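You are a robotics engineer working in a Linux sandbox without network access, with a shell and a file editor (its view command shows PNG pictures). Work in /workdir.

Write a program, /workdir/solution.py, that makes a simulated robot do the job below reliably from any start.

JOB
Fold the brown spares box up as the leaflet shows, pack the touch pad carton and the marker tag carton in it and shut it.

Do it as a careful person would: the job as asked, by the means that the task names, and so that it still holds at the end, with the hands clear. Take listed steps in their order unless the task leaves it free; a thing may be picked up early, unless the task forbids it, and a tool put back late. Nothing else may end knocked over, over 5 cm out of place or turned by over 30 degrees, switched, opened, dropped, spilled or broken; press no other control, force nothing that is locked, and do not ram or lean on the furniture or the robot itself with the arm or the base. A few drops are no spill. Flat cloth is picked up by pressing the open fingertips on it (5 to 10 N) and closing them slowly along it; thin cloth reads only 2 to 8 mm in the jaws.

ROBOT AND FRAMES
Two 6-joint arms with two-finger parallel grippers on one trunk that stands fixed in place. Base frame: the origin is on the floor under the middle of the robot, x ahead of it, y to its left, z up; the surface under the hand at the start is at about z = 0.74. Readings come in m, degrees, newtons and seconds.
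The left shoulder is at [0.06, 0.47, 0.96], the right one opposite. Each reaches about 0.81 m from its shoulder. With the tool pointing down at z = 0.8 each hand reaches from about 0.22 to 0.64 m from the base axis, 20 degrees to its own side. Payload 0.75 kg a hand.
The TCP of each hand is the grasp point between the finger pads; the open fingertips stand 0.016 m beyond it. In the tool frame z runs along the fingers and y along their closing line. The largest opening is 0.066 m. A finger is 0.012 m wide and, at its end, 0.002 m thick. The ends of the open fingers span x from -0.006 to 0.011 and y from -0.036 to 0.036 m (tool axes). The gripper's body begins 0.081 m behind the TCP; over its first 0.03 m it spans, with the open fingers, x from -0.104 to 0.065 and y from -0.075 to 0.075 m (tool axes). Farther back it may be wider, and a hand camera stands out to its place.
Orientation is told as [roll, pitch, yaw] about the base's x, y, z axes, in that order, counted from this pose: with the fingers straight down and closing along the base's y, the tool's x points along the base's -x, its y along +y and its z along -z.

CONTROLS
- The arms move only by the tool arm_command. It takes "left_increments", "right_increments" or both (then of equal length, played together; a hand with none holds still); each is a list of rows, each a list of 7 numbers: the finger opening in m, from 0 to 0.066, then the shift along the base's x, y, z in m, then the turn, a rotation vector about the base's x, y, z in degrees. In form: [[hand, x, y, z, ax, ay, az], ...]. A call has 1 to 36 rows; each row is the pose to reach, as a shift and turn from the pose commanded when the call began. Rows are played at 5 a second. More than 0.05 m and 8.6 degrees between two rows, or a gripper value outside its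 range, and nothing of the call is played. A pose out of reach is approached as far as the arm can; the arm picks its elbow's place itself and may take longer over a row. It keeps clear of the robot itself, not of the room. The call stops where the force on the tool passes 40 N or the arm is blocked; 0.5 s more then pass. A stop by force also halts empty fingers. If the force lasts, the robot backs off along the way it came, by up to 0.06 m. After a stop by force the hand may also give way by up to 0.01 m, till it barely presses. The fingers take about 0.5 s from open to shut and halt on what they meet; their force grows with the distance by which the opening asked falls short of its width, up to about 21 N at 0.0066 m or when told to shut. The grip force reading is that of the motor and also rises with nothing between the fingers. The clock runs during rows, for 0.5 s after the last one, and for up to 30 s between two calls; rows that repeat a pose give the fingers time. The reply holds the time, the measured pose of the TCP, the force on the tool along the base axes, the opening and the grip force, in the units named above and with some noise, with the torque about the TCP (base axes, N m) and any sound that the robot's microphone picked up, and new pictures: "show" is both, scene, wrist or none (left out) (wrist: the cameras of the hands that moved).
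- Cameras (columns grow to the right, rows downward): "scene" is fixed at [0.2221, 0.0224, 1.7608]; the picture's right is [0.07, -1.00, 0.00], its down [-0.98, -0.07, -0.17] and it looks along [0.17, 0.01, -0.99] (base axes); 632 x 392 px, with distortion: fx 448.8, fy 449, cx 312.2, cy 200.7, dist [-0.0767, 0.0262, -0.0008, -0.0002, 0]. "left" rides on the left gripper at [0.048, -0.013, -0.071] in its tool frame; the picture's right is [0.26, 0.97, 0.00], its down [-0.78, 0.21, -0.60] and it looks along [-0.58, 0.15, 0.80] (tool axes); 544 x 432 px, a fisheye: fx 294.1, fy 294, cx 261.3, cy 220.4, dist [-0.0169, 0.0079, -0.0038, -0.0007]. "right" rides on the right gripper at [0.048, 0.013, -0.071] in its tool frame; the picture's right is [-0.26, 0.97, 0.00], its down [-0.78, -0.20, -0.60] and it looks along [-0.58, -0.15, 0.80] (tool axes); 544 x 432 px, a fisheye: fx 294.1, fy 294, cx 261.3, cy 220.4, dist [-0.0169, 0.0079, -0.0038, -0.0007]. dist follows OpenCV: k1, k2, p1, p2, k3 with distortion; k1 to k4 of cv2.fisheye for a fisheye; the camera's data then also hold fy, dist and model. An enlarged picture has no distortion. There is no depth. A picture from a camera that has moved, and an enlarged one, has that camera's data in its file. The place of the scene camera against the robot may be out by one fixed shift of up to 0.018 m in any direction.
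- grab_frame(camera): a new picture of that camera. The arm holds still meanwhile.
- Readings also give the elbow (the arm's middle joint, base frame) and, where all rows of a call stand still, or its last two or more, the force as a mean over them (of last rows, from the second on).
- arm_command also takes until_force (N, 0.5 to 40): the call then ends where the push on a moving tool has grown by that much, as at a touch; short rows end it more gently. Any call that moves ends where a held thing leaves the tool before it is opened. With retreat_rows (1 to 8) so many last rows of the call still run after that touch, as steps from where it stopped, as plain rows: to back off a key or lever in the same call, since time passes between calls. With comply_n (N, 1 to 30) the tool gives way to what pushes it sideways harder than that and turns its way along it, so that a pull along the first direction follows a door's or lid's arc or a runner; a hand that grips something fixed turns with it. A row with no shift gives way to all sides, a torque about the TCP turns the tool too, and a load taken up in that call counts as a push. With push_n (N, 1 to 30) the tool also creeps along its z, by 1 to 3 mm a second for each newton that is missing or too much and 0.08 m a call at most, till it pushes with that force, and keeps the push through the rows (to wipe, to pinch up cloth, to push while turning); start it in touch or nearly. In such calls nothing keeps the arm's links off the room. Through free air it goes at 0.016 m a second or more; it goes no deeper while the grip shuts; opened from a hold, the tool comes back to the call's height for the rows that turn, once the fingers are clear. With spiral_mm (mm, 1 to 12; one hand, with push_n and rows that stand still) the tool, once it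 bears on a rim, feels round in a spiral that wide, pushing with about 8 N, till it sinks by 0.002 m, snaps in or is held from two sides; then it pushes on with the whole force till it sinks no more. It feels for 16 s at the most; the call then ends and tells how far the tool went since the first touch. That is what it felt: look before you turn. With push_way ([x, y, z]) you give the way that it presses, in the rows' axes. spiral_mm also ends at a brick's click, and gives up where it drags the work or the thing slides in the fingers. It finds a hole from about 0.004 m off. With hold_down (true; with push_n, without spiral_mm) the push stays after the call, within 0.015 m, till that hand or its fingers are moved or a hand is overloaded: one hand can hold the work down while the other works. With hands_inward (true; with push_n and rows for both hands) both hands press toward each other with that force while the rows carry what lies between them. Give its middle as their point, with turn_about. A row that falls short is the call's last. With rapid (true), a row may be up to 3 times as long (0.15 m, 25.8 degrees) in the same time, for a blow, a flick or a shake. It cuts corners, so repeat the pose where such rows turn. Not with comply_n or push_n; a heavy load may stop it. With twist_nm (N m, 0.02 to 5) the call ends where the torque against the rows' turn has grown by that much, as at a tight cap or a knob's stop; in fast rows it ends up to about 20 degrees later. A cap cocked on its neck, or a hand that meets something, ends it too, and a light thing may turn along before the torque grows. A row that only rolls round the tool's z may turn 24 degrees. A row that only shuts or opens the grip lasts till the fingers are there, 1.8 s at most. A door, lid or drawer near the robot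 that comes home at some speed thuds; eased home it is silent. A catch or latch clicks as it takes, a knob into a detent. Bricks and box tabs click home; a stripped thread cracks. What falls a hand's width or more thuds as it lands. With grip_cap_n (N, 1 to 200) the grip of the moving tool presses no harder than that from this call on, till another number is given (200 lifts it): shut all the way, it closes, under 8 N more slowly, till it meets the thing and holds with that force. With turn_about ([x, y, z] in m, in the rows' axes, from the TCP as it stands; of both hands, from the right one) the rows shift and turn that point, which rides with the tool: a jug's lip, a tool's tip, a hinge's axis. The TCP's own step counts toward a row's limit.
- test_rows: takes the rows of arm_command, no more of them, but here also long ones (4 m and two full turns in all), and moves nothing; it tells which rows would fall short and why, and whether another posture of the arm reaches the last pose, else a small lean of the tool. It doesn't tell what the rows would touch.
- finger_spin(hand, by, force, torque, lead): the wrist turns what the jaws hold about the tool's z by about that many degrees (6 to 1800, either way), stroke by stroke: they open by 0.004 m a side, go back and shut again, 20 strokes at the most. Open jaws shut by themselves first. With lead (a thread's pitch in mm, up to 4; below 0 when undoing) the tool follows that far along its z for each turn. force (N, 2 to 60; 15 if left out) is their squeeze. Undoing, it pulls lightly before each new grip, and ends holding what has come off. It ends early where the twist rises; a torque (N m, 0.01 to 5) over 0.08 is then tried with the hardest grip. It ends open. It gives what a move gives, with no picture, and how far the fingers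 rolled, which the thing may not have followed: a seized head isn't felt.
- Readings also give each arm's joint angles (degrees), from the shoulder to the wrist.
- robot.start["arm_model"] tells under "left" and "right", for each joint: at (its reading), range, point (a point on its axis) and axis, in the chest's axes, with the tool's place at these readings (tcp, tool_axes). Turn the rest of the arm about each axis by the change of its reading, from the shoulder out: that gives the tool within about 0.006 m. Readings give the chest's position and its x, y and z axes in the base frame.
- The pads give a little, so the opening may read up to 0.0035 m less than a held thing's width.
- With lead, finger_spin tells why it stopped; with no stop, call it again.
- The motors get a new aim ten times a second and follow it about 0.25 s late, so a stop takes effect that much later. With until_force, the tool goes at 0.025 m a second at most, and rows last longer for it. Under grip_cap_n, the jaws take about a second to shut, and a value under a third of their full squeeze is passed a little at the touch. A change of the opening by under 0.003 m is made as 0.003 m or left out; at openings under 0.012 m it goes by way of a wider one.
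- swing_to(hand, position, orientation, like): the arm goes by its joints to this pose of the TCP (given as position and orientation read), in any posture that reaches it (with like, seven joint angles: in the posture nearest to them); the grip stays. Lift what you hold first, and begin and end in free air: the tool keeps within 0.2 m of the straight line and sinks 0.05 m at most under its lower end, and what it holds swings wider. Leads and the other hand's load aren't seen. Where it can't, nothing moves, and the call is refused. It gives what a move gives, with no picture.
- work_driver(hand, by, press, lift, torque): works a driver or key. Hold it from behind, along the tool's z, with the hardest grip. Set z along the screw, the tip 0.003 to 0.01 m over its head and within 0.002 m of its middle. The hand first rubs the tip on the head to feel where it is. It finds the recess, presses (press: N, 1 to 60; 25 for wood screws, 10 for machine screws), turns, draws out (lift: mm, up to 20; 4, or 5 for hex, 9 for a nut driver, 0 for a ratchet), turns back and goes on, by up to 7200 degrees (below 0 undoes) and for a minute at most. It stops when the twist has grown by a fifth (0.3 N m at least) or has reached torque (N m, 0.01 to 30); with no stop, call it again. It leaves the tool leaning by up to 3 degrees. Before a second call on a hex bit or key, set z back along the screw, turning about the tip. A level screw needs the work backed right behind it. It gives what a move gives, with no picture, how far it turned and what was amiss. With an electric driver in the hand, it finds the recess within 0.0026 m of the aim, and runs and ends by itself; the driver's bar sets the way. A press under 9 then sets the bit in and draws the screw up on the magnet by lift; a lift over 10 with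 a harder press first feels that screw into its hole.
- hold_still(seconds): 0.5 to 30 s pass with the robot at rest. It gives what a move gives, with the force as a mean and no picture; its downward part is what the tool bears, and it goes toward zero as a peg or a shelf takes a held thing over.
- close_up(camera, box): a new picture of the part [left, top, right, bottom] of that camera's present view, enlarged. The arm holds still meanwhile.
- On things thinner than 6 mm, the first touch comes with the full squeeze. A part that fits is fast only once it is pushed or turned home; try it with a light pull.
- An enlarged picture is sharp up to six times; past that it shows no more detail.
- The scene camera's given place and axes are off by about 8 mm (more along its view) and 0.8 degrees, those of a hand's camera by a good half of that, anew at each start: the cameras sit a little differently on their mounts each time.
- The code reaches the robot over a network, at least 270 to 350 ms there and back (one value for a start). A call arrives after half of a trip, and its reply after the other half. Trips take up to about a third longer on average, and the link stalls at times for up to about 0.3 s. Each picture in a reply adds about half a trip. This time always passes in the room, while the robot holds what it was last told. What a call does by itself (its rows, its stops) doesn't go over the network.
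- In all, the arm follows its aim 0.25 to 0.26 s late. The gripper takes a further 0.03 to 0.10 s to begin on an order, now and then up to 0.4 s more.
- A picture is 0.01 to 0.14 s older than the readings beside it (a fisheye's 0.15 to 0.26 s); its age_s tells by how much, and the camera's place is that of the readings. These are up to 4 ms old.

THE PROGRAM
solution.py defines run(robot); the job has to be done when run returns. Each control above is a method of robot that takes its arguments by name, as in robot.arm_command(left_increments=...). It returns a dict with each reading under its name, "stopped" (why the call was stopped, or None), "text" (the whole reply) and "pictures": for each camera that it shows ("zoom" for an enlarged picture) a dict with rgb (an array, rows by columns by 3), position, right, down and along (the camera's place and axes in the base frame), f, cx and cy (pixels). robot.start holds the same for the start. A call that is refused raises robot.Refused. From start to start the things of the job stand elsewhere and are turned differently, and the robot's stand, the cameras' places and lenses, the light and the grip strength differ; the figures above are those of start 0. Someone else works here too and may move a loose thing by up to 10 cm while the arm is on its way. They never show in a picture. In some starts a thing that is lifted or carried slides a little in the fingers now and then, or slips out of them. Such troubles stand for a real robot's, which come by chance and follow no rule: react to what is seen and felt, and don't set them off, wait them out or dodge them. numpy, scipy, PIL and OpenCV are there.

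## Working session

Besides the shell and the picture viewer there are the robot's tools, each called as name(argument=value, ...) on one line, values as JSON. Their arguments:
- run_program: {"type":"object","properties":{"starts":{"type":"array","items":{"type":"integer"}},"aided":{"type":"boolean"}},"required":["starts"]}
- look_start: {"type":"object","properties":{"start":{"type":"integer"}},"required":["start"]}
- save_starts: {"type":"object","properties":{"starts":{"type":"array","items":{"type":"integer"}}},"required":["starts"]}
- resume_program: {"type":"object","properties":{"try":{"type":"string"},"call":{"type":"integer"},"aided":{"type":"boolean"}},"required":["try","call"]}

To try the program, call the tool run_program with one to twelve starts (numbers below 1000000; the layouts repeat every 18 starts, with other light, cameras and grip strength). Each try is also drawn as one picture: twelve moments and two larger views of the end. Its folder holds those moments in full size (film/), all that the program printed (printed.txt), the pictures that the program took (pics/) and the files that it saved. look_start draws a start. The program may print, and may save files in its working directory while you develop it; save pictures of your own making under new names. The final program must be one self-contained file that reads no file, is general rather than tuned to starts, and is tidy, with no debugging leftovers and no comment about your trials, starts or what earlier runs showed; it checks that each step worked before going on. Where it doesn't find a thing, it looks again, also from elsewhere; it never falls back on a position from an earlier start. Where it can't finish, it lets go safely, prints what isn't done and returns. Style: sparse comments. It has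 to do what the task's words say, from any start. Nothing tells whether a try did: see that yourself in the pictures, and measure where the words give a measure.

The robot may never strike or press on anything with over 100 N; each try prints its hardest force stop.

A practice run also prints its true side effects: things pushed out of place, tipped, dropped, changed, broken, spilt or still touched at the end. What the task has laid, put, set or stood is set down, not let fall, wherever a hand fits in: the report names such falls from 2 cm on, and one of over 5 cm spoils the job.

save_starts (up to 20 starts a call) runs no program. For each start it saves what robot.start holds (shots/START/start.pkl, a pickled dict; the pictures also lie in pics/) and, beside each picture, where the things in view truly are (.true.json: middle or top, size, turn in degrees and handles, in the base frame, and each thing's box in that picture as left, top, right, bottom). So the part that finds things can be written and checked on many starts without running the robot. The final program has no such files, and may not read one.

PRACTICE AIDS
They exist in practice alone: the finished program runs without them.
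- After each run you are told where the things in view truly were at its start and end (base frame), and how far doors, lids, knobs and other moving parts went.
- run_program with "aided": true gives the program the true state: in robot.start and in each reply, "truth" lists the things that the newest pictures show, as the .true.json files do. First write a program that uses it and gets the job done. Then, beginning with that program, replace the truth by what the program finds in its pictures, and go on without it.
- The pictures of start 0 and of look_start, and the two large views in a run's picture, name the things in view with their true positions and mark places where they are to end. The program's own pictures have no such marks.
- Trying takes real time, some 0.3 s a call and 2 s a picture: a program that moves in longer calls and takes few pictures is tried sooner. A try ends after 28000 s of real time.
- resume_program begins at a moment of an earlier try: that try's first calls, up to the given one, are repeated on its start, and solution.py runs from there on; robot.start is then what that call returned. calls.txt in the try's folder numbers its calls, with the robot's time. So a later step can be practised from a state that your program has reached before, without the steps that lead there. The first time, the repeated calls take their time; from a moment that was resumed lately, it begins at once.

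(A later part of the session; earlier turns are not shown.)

```bash
cd /workdir; ls; cat src/d_vis.py
```

```text
box0.py
cal0.pkl
cal0.py
cal1.py
cal39.pkl
cal9.pkl
coll.py
ctl1.py
dbg.py
design.py
dev.py
drop.py
dry.py
ed.py
lib0.py
m.py
mk.sh
mont.py
old
pics
runs
shots
solution.py
src
st1.py
st2.py
st3.py
st4.py
start0
t.py
t2.py
t3.py
t4.py
t5.py
t6.py
t7.py
t8.py
t9.py
t_geom.py
t_vis.py
topv2.py
true_pose.json
v
vis0.py
x.py
# Pictures

class Picture:
    """A picture with its camera, and its colours as steps in warmth and green from the table's."""

    def __init__(self, data, tints):
        """tints: the table's colour in this camera's pictures so far, which stands in where no table shows."""
        self.data = data
        self.given = Pose(vec(*data['position']) * 1000, np.column_stack([data['right'], data['down'], data['along']]))
        self.camera = self.given
        logs = np.log(cv2.GaussianBlur(data['rgb'].astype(np.float32), (0, 0), 0.7) + 4)
        self.light = logs.mean(2)
        colour = np.dstack([logs[..., 0] - logs[..., 2], logs[..., 1] - (logs[..., 0] + logs[..., 2]) / 2])
        tints.append(self.table_colour(colour[self.light > np.log(60)][::5]))
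        usual = np.median(tints, axis=0)
        self.colour = colour - (tints[-1] if norm(tints[-1] - usual) < 0.08 else usual)
        self.table = (np.linalg.norm(self.colour, axis=2) < 0.13) & (self.light > np.log(40))
        self.sharp = cv2.GaussianBlur(abs(self.light - cv2.GaussianBlur(self.light, (0, 0), 1.5)), (0, 0), 1)

    @staticmethod
    def table_colour(samples):
        """The bluest colour that covers a fair part of the picture."""
        samples = samples[abs(samples[:, 1] - 0.03) < 0.1]
        for warmth in np.arange(-0.6, -0.02, 0.02):
            if (abs(samples[:, 0] - warmth) < 0.04).sum() > 800:
                for _ in range(4):
                    colour = np.median(samples[abs(samples[:, 0] - warmth) < 0.08], axis=0)
                    warmth = colour[0]
                return colour
        return vec(-0.2, 0.03)

    def toward(self, hue):
        """How far each pixel's colour lies from the table's (0) toward a hue (1), and how far aside of that."""
        return self.colour @ hue / norm(hue) ** 2, abs(self.colour @ (-hue[1], hue[0])) / norm(hue)

    def share(self, hue):
        share, aside = self.toward(hue)
        return share, (share > 0.62) & (share < 1.5) & (aside < 0.08 + 0.08 * norm(hue)) & (self.light > np.log(25))

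    def clear(self, pixels):
        return (pixels > 4).all(-1) & (pixels < vec(*self.table.shape[::-1]) - 5).all(-1)

    def project(self, points, camera=None):
        data = self.data
        x, y, z = np.moveaxis((camera or self.camera).local(points), -1, 0)
        k = data.get('dist')
        if data.get('model') == 'fisheye':
            radius = np.hypot(x, y) + 1e-9
            angle = np.minimum(np.arctan2(radius, z), 1.4)
            scale = angle * np.polyval([*k[::-1], 1], angle ** 2) / radius
            x, y = x * scale, y * scale
        else:
            x, y = x / np.maximum(z, 1), y / np.maximum(z, 1)
            if k is not None:
                r2 = np.minimum(x * x + y * y, 2)
                scale = 1 + r2 * (k[0] + r2 * (k[1] + r2 * k[4]))
                x, y = (x * scale + 2 * k[2] * x * y + k[3] * (r2 + 2 * x * x),
                        y * scale + 2 * k[3] * x * y + k[2] * (r2 + 2 * y * y))
        return np.stack([data['cx'] + data['f'] * x, data['cy'] + data.get('fy', data['f']) * y], axis=-1)

    def at(self, image, points):
        return sample(image, self.project(points), 0)


def sample(image, pixels, order=1):
    return map_coordinates(image.astype(np.float32), [pixels[..., 1], pixels[..., 0]], order=order)


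def unit(vectors):
    return vectors / (np.linalg.norm(vectors, axis=-1, keepdims=True) + 1e-12)


class Contour:
    """The samples of a shape's outline against the table that a camera sees."""

    def __init__(self, picture, camera, slabs, poses):
        rows = []
        for index, slab in enumerate(slabs):
            pose = poses[slab.part]
            sight = pose.local(camera.p) - slab.points
            rim = (sight * slab.out).sum(1) * (sight * slab.face).sum(1) < 0
            away = unit(np.cross(slab.along, sight))
            away *= np.sign((away * (slab.out + slab.face)).sum(1, keepdims=True))
            rows.append(np.column_stack([np.full(len(rim), index), slab.points, pose.world(slab.points),
                                         slab.along @ pose.R.T, away @ pose.R.T])[rim])
        index, local, points, along, away = np.split(np.vstack(rows), [1, 4, 7, 10], axis=1)
        pixels = picture.project(points, camera)
        normals = unit(picture.project(points + along, camera) - pixels)[:, ::-1] * (1, -1)
        scale = (normals * (picture.project(points + away, camera) - pixels)).sum(1, keepdims=True)
        seen = picture.clear(pixels)
        for offset in (0.3, 2, 5):
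            seen &= render(slabs, poses, camera.p, points + away * offset / abs(scale))[1] == 0
        self.picture = picture
        self.index, self.local = index[seen, 0].astype(int), local[seen]
        self.pixels, self.normals = pixels[seen], (normals * np.sign(scale))[seen]

    def match(self, hue, reach):
        """Looks across the outline, up to reach pixels either way, for a step from the hue to the table."""
        share, inside = self.picture.share(hue)
        offsets = np.arange(-reach - 3, reach + 3.1, 0.5)
        line = self.pixels[:, None] + self.normals[:, None] * offsets[:, None]
        level, inside, table = sample(share, line), sample(inside, line, 0), sample(self.picture.table, line, 0)
        step = (level[:, 3:-9] - level[:, 9:-3]) * inside[:, :-12] * table[:, 12:] * (1 - 0.2 * abs(offsets[6:-6]) / reach)
        best, rows = step.argmax(1), np.arange(len(step))[:, None]
        near = best[:, None] + np.arange(13)
        blend = (0.8 - level) * np.exp(sample(self.picture.light, line))
        slope = np.maximum(np.diff(blend[rows, near], axis=1), 0) ** 2 + 1e-12
        self.shift = (slope * (offsets[near[:, 1:]] - 0.25)).sum(1) / slope.sum(1)
        self.found = step.max(1, initial=0) > 0.3
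        self.missed = ~self.found & (np.maximum(table.mean(1), inside.mean(1)) > 0.9)

    def misfit(self, camera, turns, shifts):
        """Pixels by which the outline misses the steps found, with each slab turned and shifted as given."""
        index, use = self.index[self.found], self.found
        pixels = self.picture.project(shifts[index] + np.einsum('nij,nj->ni', turns[index], self.local[use]), camera)
        return ((pixels - self.pixels[use]) * self.normals[use]).sum(1) - self.shift[use]


def fit_edges(pictures, slabs, hue, predict, spread, reaches, further=lambda change: ()):
    """Finds the change, of about the given spread, at which predict's cameras and poses match the pictures."""
    change, contours = np.zeros(len(spread)), []
    for reach in reaches:
        cameras, poses = predict(change * spread)
        contours = [Contour(picture, camera, slabs, poses) for picture, camera in zip(pictures, cameras)]
        for contour in contours:
            contour.match(hue, reach)

        def misfit(guess):
            moved, placed = predict(guess * spread)
            turns, shifts = (np.array([getattr(placed[slab.part], key) for slab in slabs]) for key in 'Rp')
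            error = np.concatenate([contour.misfit(camera, turns, shifts) for contour, camera in zip(contours, moved)])
            return np.r_[np.sign(error) * np.sqrt(np.log1p((error * 4 / reach) ** 2)), guess, further(guess * spread)]

        change = least_squares(misfit, change, method='lm', max_nfev=4 * (len(change) + 1)).x
    return change * spread, contours


class Patch:
    """Sight lines of a picture across some points, along which card or table is seen."""

    def __init__(self, picture, points):
        self.eye, middle = picture.camera.p, points.mean(0)
        frame, distance = Pose(self.eye, pointing(middle - self.eye, (0, 1, 0))), norm(middle - self.eye)
        local = frame.local(points)
        spots = local[:, :2] * distance / np.maximum(local[:, 2:], 60)
        low, high = spots.min(0) - 8, spots.max(0) + 8
        cell = max(np.sqrt(np.prod(high - low) / 12000), 0.8)
        grid = np.meshgrid(np.arange(low[0], high[0], cell), np.arange(low[1], high[1], cell), distance)
        targets = frame.world(np.reshape(grid, (3, -1)).T)
        pixels = picture.project(targets)
        share, aside = (sample(image, pixels) for image in picture.toward(CARD_HUE))
        light = sample(picture.light, pixels)
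        known = (share > -0.2) & (share < 1.8) & (aside < 0.14) & (light > np.log(22)) & picture.clear(pixels)
        self.targets, self.card, self.light, self.area = targets[known], share[known] > 0.5, light[known], cell ** 2
        self.sharp = np.minimum(sample(picture.sharp, pixels[known]) / 0.1, 1)

    def mismatch(self, label):
        """Area that the labels do not explain: each face is card of one brightness, and its cut edges show sharply."""
        faces, light = label[self.card], self.light[self.card]
        mean = np.bincount(faces, light, 1) / np.maximum(np.bincount(faces, None, 1), 1)
        shading = np.where(faces > 0, np.minimum(2.2 * (light - mean[faces]) ** 2, 0.8), 1)
        edges = 6 * (0.45 - self.sharp[(label > 0) & (label % 2 == 0)])
        return self.area * (shading.sum() + edges.sum() + (label[~self.card] > 0).sum())


def likeliest(pictures, floor, folds, guesses):
    """The guess at some creases' angles that explains the pictures best; where they tell nothing, the nearest."""
    moving = hanging_on(guesses[0])
    shapes = [panels(floor, {**folds, **guess}) for guess in guesses]
    costs = vec(*(sum(abs(angle - folds[name]) for name, angle in guess.items()) for guess in guesses)) * 4
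    for picture in pictures:
        patch = Patch(picture, np.vstack([outline(moving, poses) for poses in shapes]))
        rest = render([slab for slab in BOX_SLABS if slab not in moving], shapes[0], patch.eye, patch.targets)
        costs += [patch.mismatch(render(moving, poses, patch.eye, patch.targets, rest)[1]) for poses in shapes]
    return guesses[np.argmin(costs)]


def rough_guesses(crease):
    if crease == 'front wall':
        curls = (0, 0), (20, 10), (40, 20), (55, 30), (55, 60), (70, 80), (83, 96)
        return [dict(zip(FRONT, (angle, *curl))) for angle in range(0, 91, 10) for curl in curls]
    if crease == 'back wall':
        return [{crease: a, 'lid': b} for a in range(-2, 91, 10) for b in range(-8, 96, 5)]
    return [{crease: a} for a in range(-45 if 'ear' in crease else -3, 106, 3)]


def agreement(contours):
    """The share of the predicted outline that the pictures confirm, of what they can tell."""
    found, missed = (sum(getattr(contour, kind).sum() for contour in contours) for kind in ('found', 'missed'))
    return found / (found + missed + 5)


def fit_box(pictures, pose, folds, reaches, slabs=BOX_SLABS, play=()):
    """The box's pose and creases, each within about its play, from its outline; and how well they agree with it."""
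    play = dict(play)

    def state(change):
        return slid(pose, change), {**folds, **{name: folds[name] + turn for name, turn in zip(play, change[3:])}}

    def predict(change):
        return [picture.camera for picture in pictures], panels(*state(change))

    change, contours = fit_edges(pictures, slabs, CARD_HUE, predict, vec(15, 15, 4, *play.values()), reaches)
    return *state(change), agreement(contours)


def measure_box(pictures, pose, folds, worked):
    """Like fit_box, where the worked creases may stand at any angle."""
    steady = [slab for slab in BOX_SLABS if slab not in hanging_on(worked)]
    pose, folds, _ = fit_box(pictures, pose, folds, (30, 14, 6, 3), steady)
    play, lone = dict.fromkeys(CREASES, 1), []
    for crease in worked:
        guess = likeliest(pictures, pose, folds, rough_guesses(crease))
        folds.update(guess)
        play.update(dict.fromkeys(guess, 2 if len(guess) == 1 else 6))
        lone += [crease] * (len(guess) == 1)
    pose, folds, fit = fit_box(pictures, pose, folds, (16, 8, 4, 3), play=play)
    for crease in lone:
        folds.update(likeliest(pictures, pose, folds, [{crease: folds[crease] + turn} for turn in range(-3, 4)]))
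    return pose, folds, fit


def table_grid(x, y, half, cell, z=TABLE):
    steps = np.arange(-half, half + 0.1, cell)
    return np.dstack([*np.meshgrid(x + steps, y + steps, indexing='ij'), np.full((len(steps),) * 2, z)])


def search_box(picture, pose, folds, turns):
    """Coarse pose of the box anywhere within reach, from its shape in a view of the whole table."""
    grid = table_grid(400, 0, 650, 5)
    seen = picture.at(picture.share(CARD_HUE)[1], grid) - picture.at(picture.table, grid)
    patch = table_grid(*pose.p[:2], 380, 5)
    shape = render(BOX_SLABS, panels(pose, folds), picture.camera.p, patch.reshape(-1, 3))[1] > 0
    shape = shape.reshape(patch.shape[:2]).astype(np.float32)
    shape = 2 * shape - cv2.dilate(shape, np.ones((9, 9)))
    score, cell, turn = best_match(seen, shape, turns)
    return Pose.on_table(*grid[cell][:2], heading(pose.R[:, 0]) + turn) if score > 0.25 else None


def best_match(maps, shapes, turns):
    """Score, cell and turn at which the shapes fit the maps best."""
    middle, found = len(shapes) // 2, []
    for turn in turns:
        turned = cv2.warpAffine(shapes, cv2.getRotationMatrix2D((middle, middle), turn, 1), shapes.shape[:2])
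        _, score, _, (col, row) = cv2.minMaxLoc(cv2.matchTemplate(maps, turned, cv2.TM_CCORR))
        found.append((score / abs(shapes).sum(), (row + middle, col + middle), turn))
    return max(found)


def search_carton(pictures, carton, middle, reach, rises=(0,), needed=0.42):
    """Pose of a carton near a point, or a rise above that, from its white label and coloured rim; or None."""
    x, y, _ = abs(table_grid(0, 0, 64, 2)).transpose(2, 0, 1)
    label, top = (np.clip(np.minimum(carton.width * kx - x, carton.length * ky - y) / 2 + 0.5, 0, 1)
                  for kx, ky in ((0.4, 0.42), (0.5, 0.5)))
    shapes = np.dstack([2 * label - top, 2 * top - 2.5 * label]).astype(np.float32)
    found = []
    for picture, rise in product(pictures, rises):
        grid = table_grid(*middle[:2], reach + 64, 2, middle[2] + carton.height + rise)
        pixels = picture.project(grid)
        known = picture.clear(pixels) & (sample(picture.light, pixels) > np.log(32))
        share, aside = (sample(image, pixels) for image in picture.toward(carton.hue))
        glare = np.percentile(np.r_[picture.light[picture.table], 6], 40) + 0.25
        white = np.linalg.norm(picture.colour - WHITE_HUE, axis=2) < 0.26
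        white &= ~picture.table | (picture.light > min(glare, 5.5))
        rim = np.where(aside < 0.25 + 0.15 * share, np.clip(5 * share - 2, -1, 1), -1)
        maps = np.dstack([2 * sample(white, pixels) - 1, rim]) * known[..., None]
        found.append((*best_match(maps.astype(np.float32), shapes, range(0, 180, 3)), rise))
    score, cell, turn, rise = max(found)
    return Pose((*grid[cell][:2], middle[2] + rise), rot(z=turn)) if score > needed else None


def clutter(picture):
    """Points all over whatever stands on the table, and points beyond its edges."""
    grid = table_grid(400, 0, 600, 5)
    table = picture.at(picture.table, grid).astype(np.uint8)
    hull = cv2.convexHull(cv2.findNonZero(cv2.morphologyEx(table, cv2.MORPH_OPEN, np.ones((9, 9)))))
    top = cv2.erode(cv2.fillConvexPoly(np.zeros_like(table), hull, 1), np.ones((9, 9)))
    taken = cv2.morphologyEx(top * (1 - table), cv2.MORPH_OPEN, np.ones((3, 3)))
    return grid[::2, ::2][taken[::2, ::2] > 0], grid[::2, ::2][top[::2, ::2] == 0]
```

```bash
cd /workdir; cat src/e_eyes.py; cat mk.sh; cat dry.py
```

```text
# Looking

# TCP, lean toward x and y, and yaw of the left hand's views of the flat blank; the right hand's are mirrored.
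CALIBRATION_VIEWS = (
    ((340, 200, 140), 10, 0, -90), ((440, 290, 160), 0, 35, -60), ((470, 130, 120), 0, 40, -90),
    ((400, 130, 110), -35, 0, 0), ((330, 170, 220), 0, 10, 0), ((420, 130, 110), 20, 10, 60),
    ((440, 250, 180), -30, 40, 115), ((420, 250, 130), 15, 30, 140),
)
ARM_SPREAD = vec(1, 1, 1, 2, 2, 3, 3, 3, 3, 0.3, 0.3, 1, 1, 1)
MOUNT_SPREAD = vec(3, 3, 6, 0.5, 0.5, 0.5)
SCENE_SPREAD = vec(12, 12, 12, 0.8, 0.8, 0.8)
FINGER_CORNERS = np.array([(8.5, -33.1, 16), (8.5, 33.1, 16)])


def finger_corners(pictures):
    """Pixels of the open fingertips' inner corners, which stay dark in all pictures of a hand."""
    first, corners = pictures[0], []
    light = np.max([picture.light for picture in pictures], axis=0)
    for inward, corner in zip((0.4, -0.4), first.project(FINGER_CORNERS, first.seat)):
        for image, reach in ((light, 72), (np.exp(light), 20)):
            window = corner + np.dstack(np.meshgrid(*[np.linspace(-reach, reach, 161)] * 2))
            level = sample(image, window)
            dark = window[level < np.percentile(level, 2) * 0.55 + np.percentile(level, 60) * 0.45]
            corner = dark[np.argmax(dark @ (inward, -1))]
        corners.append(corner)
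    return np.array(corners)


class Eyes:
    """Takes pictures and knows where the cameras truly are."""

    def __init__(self, robot, arms):
        self.robot, self.arms = robot, arms
        self.mount = {camera: np.zeros(6) for camera in ('left', 'right', 'scene')}
        self.tints = {camera: [] for camera in self.mount}
        self.scene = self.develop('scene', robot.start['pictures']['scene'])

    @staticmethod
    def place(picture, error, mount):
        """True pose of a picture's camera, given the errors of its arm and of its mount."""
        if picture.source == 'scene':
            return Pose(picture.given.p + mount[:3], rot(*mount[3:]) @ picture.given.R)
        return true_tool(picture.source, picture.joints, error) * picture.seat.nudged(mount)

    def develop(self, source, data):
        picture = Picture(data, self.tints[source])
        picture.source = source
        if source in HANDS:
            picture.joints = joints(source, self.arms.reading(source))
            picture.seat = self.arms.reading(source).inverse() * picture.given
        return self.recall(picture)

    def recall(self, picture):
        picture.camera = self.place(picture, self.arms.error.get(picture.source), self.mount[picture.source])
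        return picture

    def from_hands(self, ways, **options):
        """Moves the hands, lets them settle and returns their pictures."""
        self.arms.go({hand: [*own[:-1], replace(own[-1], wait=2)] for hand, own in ways.items()}, show=True, **options)
        return [self.develop(hand, self.arms.reply['pictures'][hand]) for hand in ways]

    def overview(self):
        self.arms.go({hand: [BASE.way((300, 500 * side, 260), leaning(0, 0, -10 * side), 66, free=True, wait=2)]
                      for hand, side in HANDS.items()}, cap=200)
        return self.develop('scene', self.robot.grab_frame(camera='scene')['pictures']['scene'])

    def close_up(self, points):
        """Enlarged scene picture that holds the points."""
        pixels, size = self.recall(self.scene).project(points), vec(*self.scene.table.shape[::-1])
        corners = np.clip([pixels.min(0) - 12, pixels.max(0) + 12], 0, size - 1)
        reply = self.robot.close_up(camera='scene', box=[int(v) for v in corners.ravel()])
        return self.develop('scene', reply['pictures']['zoom'])

    def calibrate(self, blank):
        """Fits joint offsets and camera mounts to views of the flat blank; returns its pose, or None."""
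        pictures = [self.close_up(blank.world([(x, y, 0) for x in (-135, 135) for y in (-196, 352)]))]
        for (x, y, z), to_x, to_y, yaw in CALIBRATION_VIEWS:
            ways = {hand: [BASE.way((x, y * side, z), leaning(to_x, to_y * side, yaw * side), 66, free=True)]
                    for hand, side in HANDS.items()}
            pictures += self.from_hands(ways)
        return self.adjust(blank, pictures)

    def adjust(self, blank, pictures):
        views = {hand: [picture for picture in pictures if picture.source == hand] for hand in HANDS}
        corners = {hand: finger_corners(own) for hand, own in views.items()}

        def split(change):
            errors = dict(zip(HANDS, change[3:31].reshape(2, 14)))
            return slid(blank, change), errors, dict(zip(self.mount, change[31:].reshape(3, 6)))

        def predict(change):
            pose, errors, mounts = split(change)
            return [self.place(p, errors.get(p.source), mounts[p.source]) for p in pictures], panels(pose, {})

        def fingers(change):
            mounts = split(change)[2]
            return np.ravel([own[0].project(FINGER_CORNERS, own[0].seat.nudged(mounts[hand])) - corners[hand]
                             for hand, own in views.items()])

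        spread = np.r_[20, 20, 2, ARM_SPREAD, ARM_SPREAD, MOUNT_SPREAD, MOUNT_SPREAD, SCENE_SPREAD]
        change, contours = fit_edges(pictures, BOX_SLABS, CARD_HUE, predict, spread, (60, 36, 18, 8, 4, 3), fingers)
        shifts = [abs(contour.shift[contour.found]) for contour in contours]
        if sum(len(shift) > 30 and np.median(shift) < 1.2 for shift in shifts) < 0.7 * len(pictures):
            return None
        pose, self.arms.error, self.mount = split(change)
        return pose


# sh mk.sh [RUN STEP [LAST_STEP]] : build solution.py for development; with RUN STEP, for resume_program
cat src/[a-g]_*.py dbg.py m.py > solution.py
[ -n "$1" ] && python - "$@" <<'P'
import sys,pickle,base64
S=pickle.load(open(f'runs/{sys.argv[1]}/log.pkl','rb'))['states'][sys.argv[2]]; S['name']=sys.argv[2]; S['last']=sys.argv[3] if len(sys.argv)>3 else None
open('solution.py','a').write(f"\nimport base64\nRESUME=pickle.loads(base64.b64decode({base64.b64encode(pickle.dumps(S))!r}))\n"); print('resume',sys.argv[1],'call',S['n'])
P
true
"kinematic dry run with clearance checks: python dry.py layout..."
import sys,pickle,json,io,contextlib,traceback,itertools
import lib0
cn=dict(vars(lib0)); exec(open('box0.py').read(),cn); exec(open('coll.py').read(),cn)
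ns={}; exec(compile(open('solution.py').read(),'solution.py','exec'),ns); globals().update({k:v for k,v in ns.items() if not k.startswith('__')}); ns['DRY']=True; ns['RESUME']=None
Hull,_box,hdist=cn['Hull'],cn['_box'],cn['hdist']; I=(np.eye(3),np.zeros(3))
TRUE=json.load(open('true_pose.json'))
def obstacles(st):
    T={x['name']:x for x in json.load(open(f'shots/{st}/pics/000_scene.true.json'))['things']}; O={}
    for k in('touch pad carton','marker tag carton'):
        s=vec(*T[k]['size'])*500; O[k[:6]]=(Hull(_box((-s[0],s[0]),(-s[1],s[1]),(-s[2],s[2]))),(rot(z=T[k]['yaw']),vec(*T[k]['centre'])*1e3))
    b={9:(.5,-.42),14:(.72,-.1)}.get(st) or T['tennis ball']['centre']; u=np.random.default_rng(0).normal(size=(60,3)); O['ball']=(Hull(unit(u)*35,20),(np.eye(3),vec(b[0]*1e3,b[1]*1e3,777)))
    L=[(665,165,740),(425,517,740),(779,246,1002),(541,598,1002),(900,330,740)] if st==14 else [(640,-150,740),(640,350,740),(782,-150,1002),(782,350,1002),(950,0,740)]
    O['leaflet']=(Hull(np.array(L,float),20),I); return O
class Mock:
    class Refused(Exception): pass
    def __init__(s,st):
        s.start=pickle.load(open(f'shots/{st}/start.pkl','rb')); s.start['truth']=json.load(open(f'shots/{st}/pics/000_scene.true.json'))['things']; s.r=dict(s.start,stopped=None,text='heard: click, click'); s.c={}; s.r['pictures']['zoom']=s.r['pictures']['scene']
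    def put(s,h,P,o=None):
        s.r=dict(s.r); s.r[h+'_position']=list(P.p/1e3); s.r[h+'_orientation']=list(Rotation.from_matrix(P.R@DOWN).as_euler('xyz',degrees=True)); s.c[h]=P
        if o is not None: s.r[h+'_opening']=o if o>0 or s.r[h+"_opening"]<0.05 else 0.062 if s.r[h+"_opening"]>0.06 else 0.052
    def arm_command(s,**k):
        for h in HANDS:
            rows=k.get(h+'_increments')
            if not rows: continue
            assert len(rows)<=36; P=last=s.c[h]
            for r in rows:
                N=Pose(P.p+vec(*r[1:4])*1e3,rot(*r[4:])@P.R); assert norm(N.p-last.p)<=50 and norm(rotvec(N.R@last.R.T))<=8.6 and 0<=r[0]<=0.066; last=N; s.put(h,N,r[0])
        return s.r
    def swing_to(s,hand,position,orientation,like=None): s.put(hand,Pose(vec(*position)*1e3,Rotation.from_euler('xyz',orientation,degrees=True).as_matrix()@DOWN)); return s.r
    def grab_frame(s,**k): return s.r
    close_up=hold_still=grab_frame
import os; ONLY=os.environ.get('FROM')
go0=Arms.go; SEEN={}; CUR={}
OLD={'near side':'Ls','far side':'Rs','near front ear':'LF','far front ear':'RF','near back ear':'LB','far back ear':'RB','front wall':'fw','wall top':'wt','inner wall':'iw','back wall':'bw','lid':'lid','near wing':'Lw','far wing':'Rw','flap':'fl'}
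def go(g,ways,**k):
    path=g.path(ways); cur=dict(g.goal); bad={}; last={}
    for i,row in enumerate(path):
        cur.update(row)
        for h,w in row.items():
            q=joints(h,w.tool())
            if q is None: bad[h[0],'REACH']=0; continue
            if q[1]>65 or q[4]<14 or abs(q[5])>170 or abs(q[3])>170 or q[4]>121 or (h in last and abs(q-last[h]).max()>20): bad[h[0],'JOINT']=str(q.round())
            last[h]=q
        if i%3 and i<len(path)-1: continue
        G={h:cn['gripper'](h,w.tool().p/1e3,w.R,max(w.opening,2*abs(w.spot[1]))/1e3) for h,w in cur.items()}; job=CUR.get('job')
        D=cn['clearance'](G,(job.box.p/1e3,job.box.R,{OLD[k]:v for k,v in job.folds.items()}) if job and job.box and any(w.free for own in ways.values() for w in own) and not any(w.free is False for own in ways.values() for w in own[:1]) and i<free_rows(g,ways) else None)
        for h,gr in G.items():
            for kk,(a,T) in gr.items():
                for n,(b,U) in OBS.items(): D[h[0]+':'+kk,n]=hdist(a,T,b,U)
        for kk,d in D.items():
            if d<(-3 if kk[0][2:4] in('f+','f-') and kk[1]=='table' else 8): bad[kk]=min(round(d),bad.get(kk,99))
    if bad:
        f=[x for x in traceback.extract_stack() if x.filename=='solution.py' and x.name not in('go','from_hands','approach')][-1]; t='  %s:%d '%(f.name,f.lineno)+' '.join('%s-%s:%s'%(*k,v) for k,v in bad.items())
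        if t not in SEEN: SEEN[t]=1; print(st,t,file=sys.stderr)
    go0(g,ways,**k)
def free_rows(g,ways):
    n=max(max([i+1 for i,w in enumerate(own) if w.free],default=0) for own in ways.values()); return len(g.path({h:own[:n] for h,own in ways.items()}))
Arms.go=go
tool0=Arms.tool; Arms.tool=lambda s,h: s.goal[h].tool() if getattr(s,'unsure',1)==False else tool0(s,h)
init0=Job.__init__
def init(s,r): init0(s,r); CUR['job']=s
Job.__init__=init
def adjust(s,blank,pictures): s.contours=[]; t=TRUE[st]; return Pose.on_table(t[0]*1e3,t[1]*1e3,t[2])
Eyes.adjust=adjust

Job.check_swing=lambda j: None
fetch0=Job.fetch
def fetch(j,c,pose,slot):
    fetch0(j,c,pose,slot); g=j.arms.goal['right'].point; print(st,'fetch',c.name,pose.p.round(),g.round(),file=sys.stderr); CP[c.name]=Pose.on_table(*g[:2],heading(pose.R[:,0])); OBS.pop(c.name[:6],0)
Job.fetch=fetch
pack0=Job.pack
def pack(j):
    c,slot=j.unpacked()[0]; OBS.pop(c.name[:6],0); p=CP[c.name]; pack0(j)
    if p is CP[c.name]: CP[c.name]=slot
Job.pack=pack
ns['search_carton']=lambda pics,c,mid,reach,*a: None if a and reach!=40 else CP[c.name] if norm(CP[c.name].p-mid)<reach*1.4 else None
ns['measure_box']=lambda v,box,folds,w:(HOOK(box,folds,w) or (box,folds,1)); ns['fit_box']=lambda v,box,folds,r:(box,folds,1)
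clutter0=ns['clutter']; ns['clutter']=lambda p:(np.vstack([Pose(U[1],U[0]).world(np.array([(x,y,0) for x in (-25,0,25) for y in (-55,0,55)])*(1,1 if n!='ball' else .5,1)) for n,(b,U) in OBS.items() if n!='leaflet']),clutter0(p)[1])
gap0=Arms.gap; Arms.gap=lambda s,h: 50 if 'pack' in ns['TAG'][0] and s.goal[h].opening==0 else gap0(s,h)
def HOOK(box,folds,w): return None
if os.environ.get('HOOK'): exec(open(os.environ['HOOK']).read())
for st in map(int,sys.argv[1:]):
    OBS=obstacles(st); m=Mock(st); T={x['name']:x for x in m.start.pop('truth')}; CP={c.name:Pose.on_table(T[c.name]['centre'][0]*1e3,T[c.name]['centre'][1]*1e3,T[c.name]['yaw']) for c in CARTONS}
    for k in ('SUMMARY','COUNT'): ns[k].clear()
    with contextlib.redirect_stdout(io.StringIO()) as o: ns['run'](m)
    print(st,*[l for l in o.getvalue().split('\n') if l[:2]!='==' and 'heard' not in l])
```

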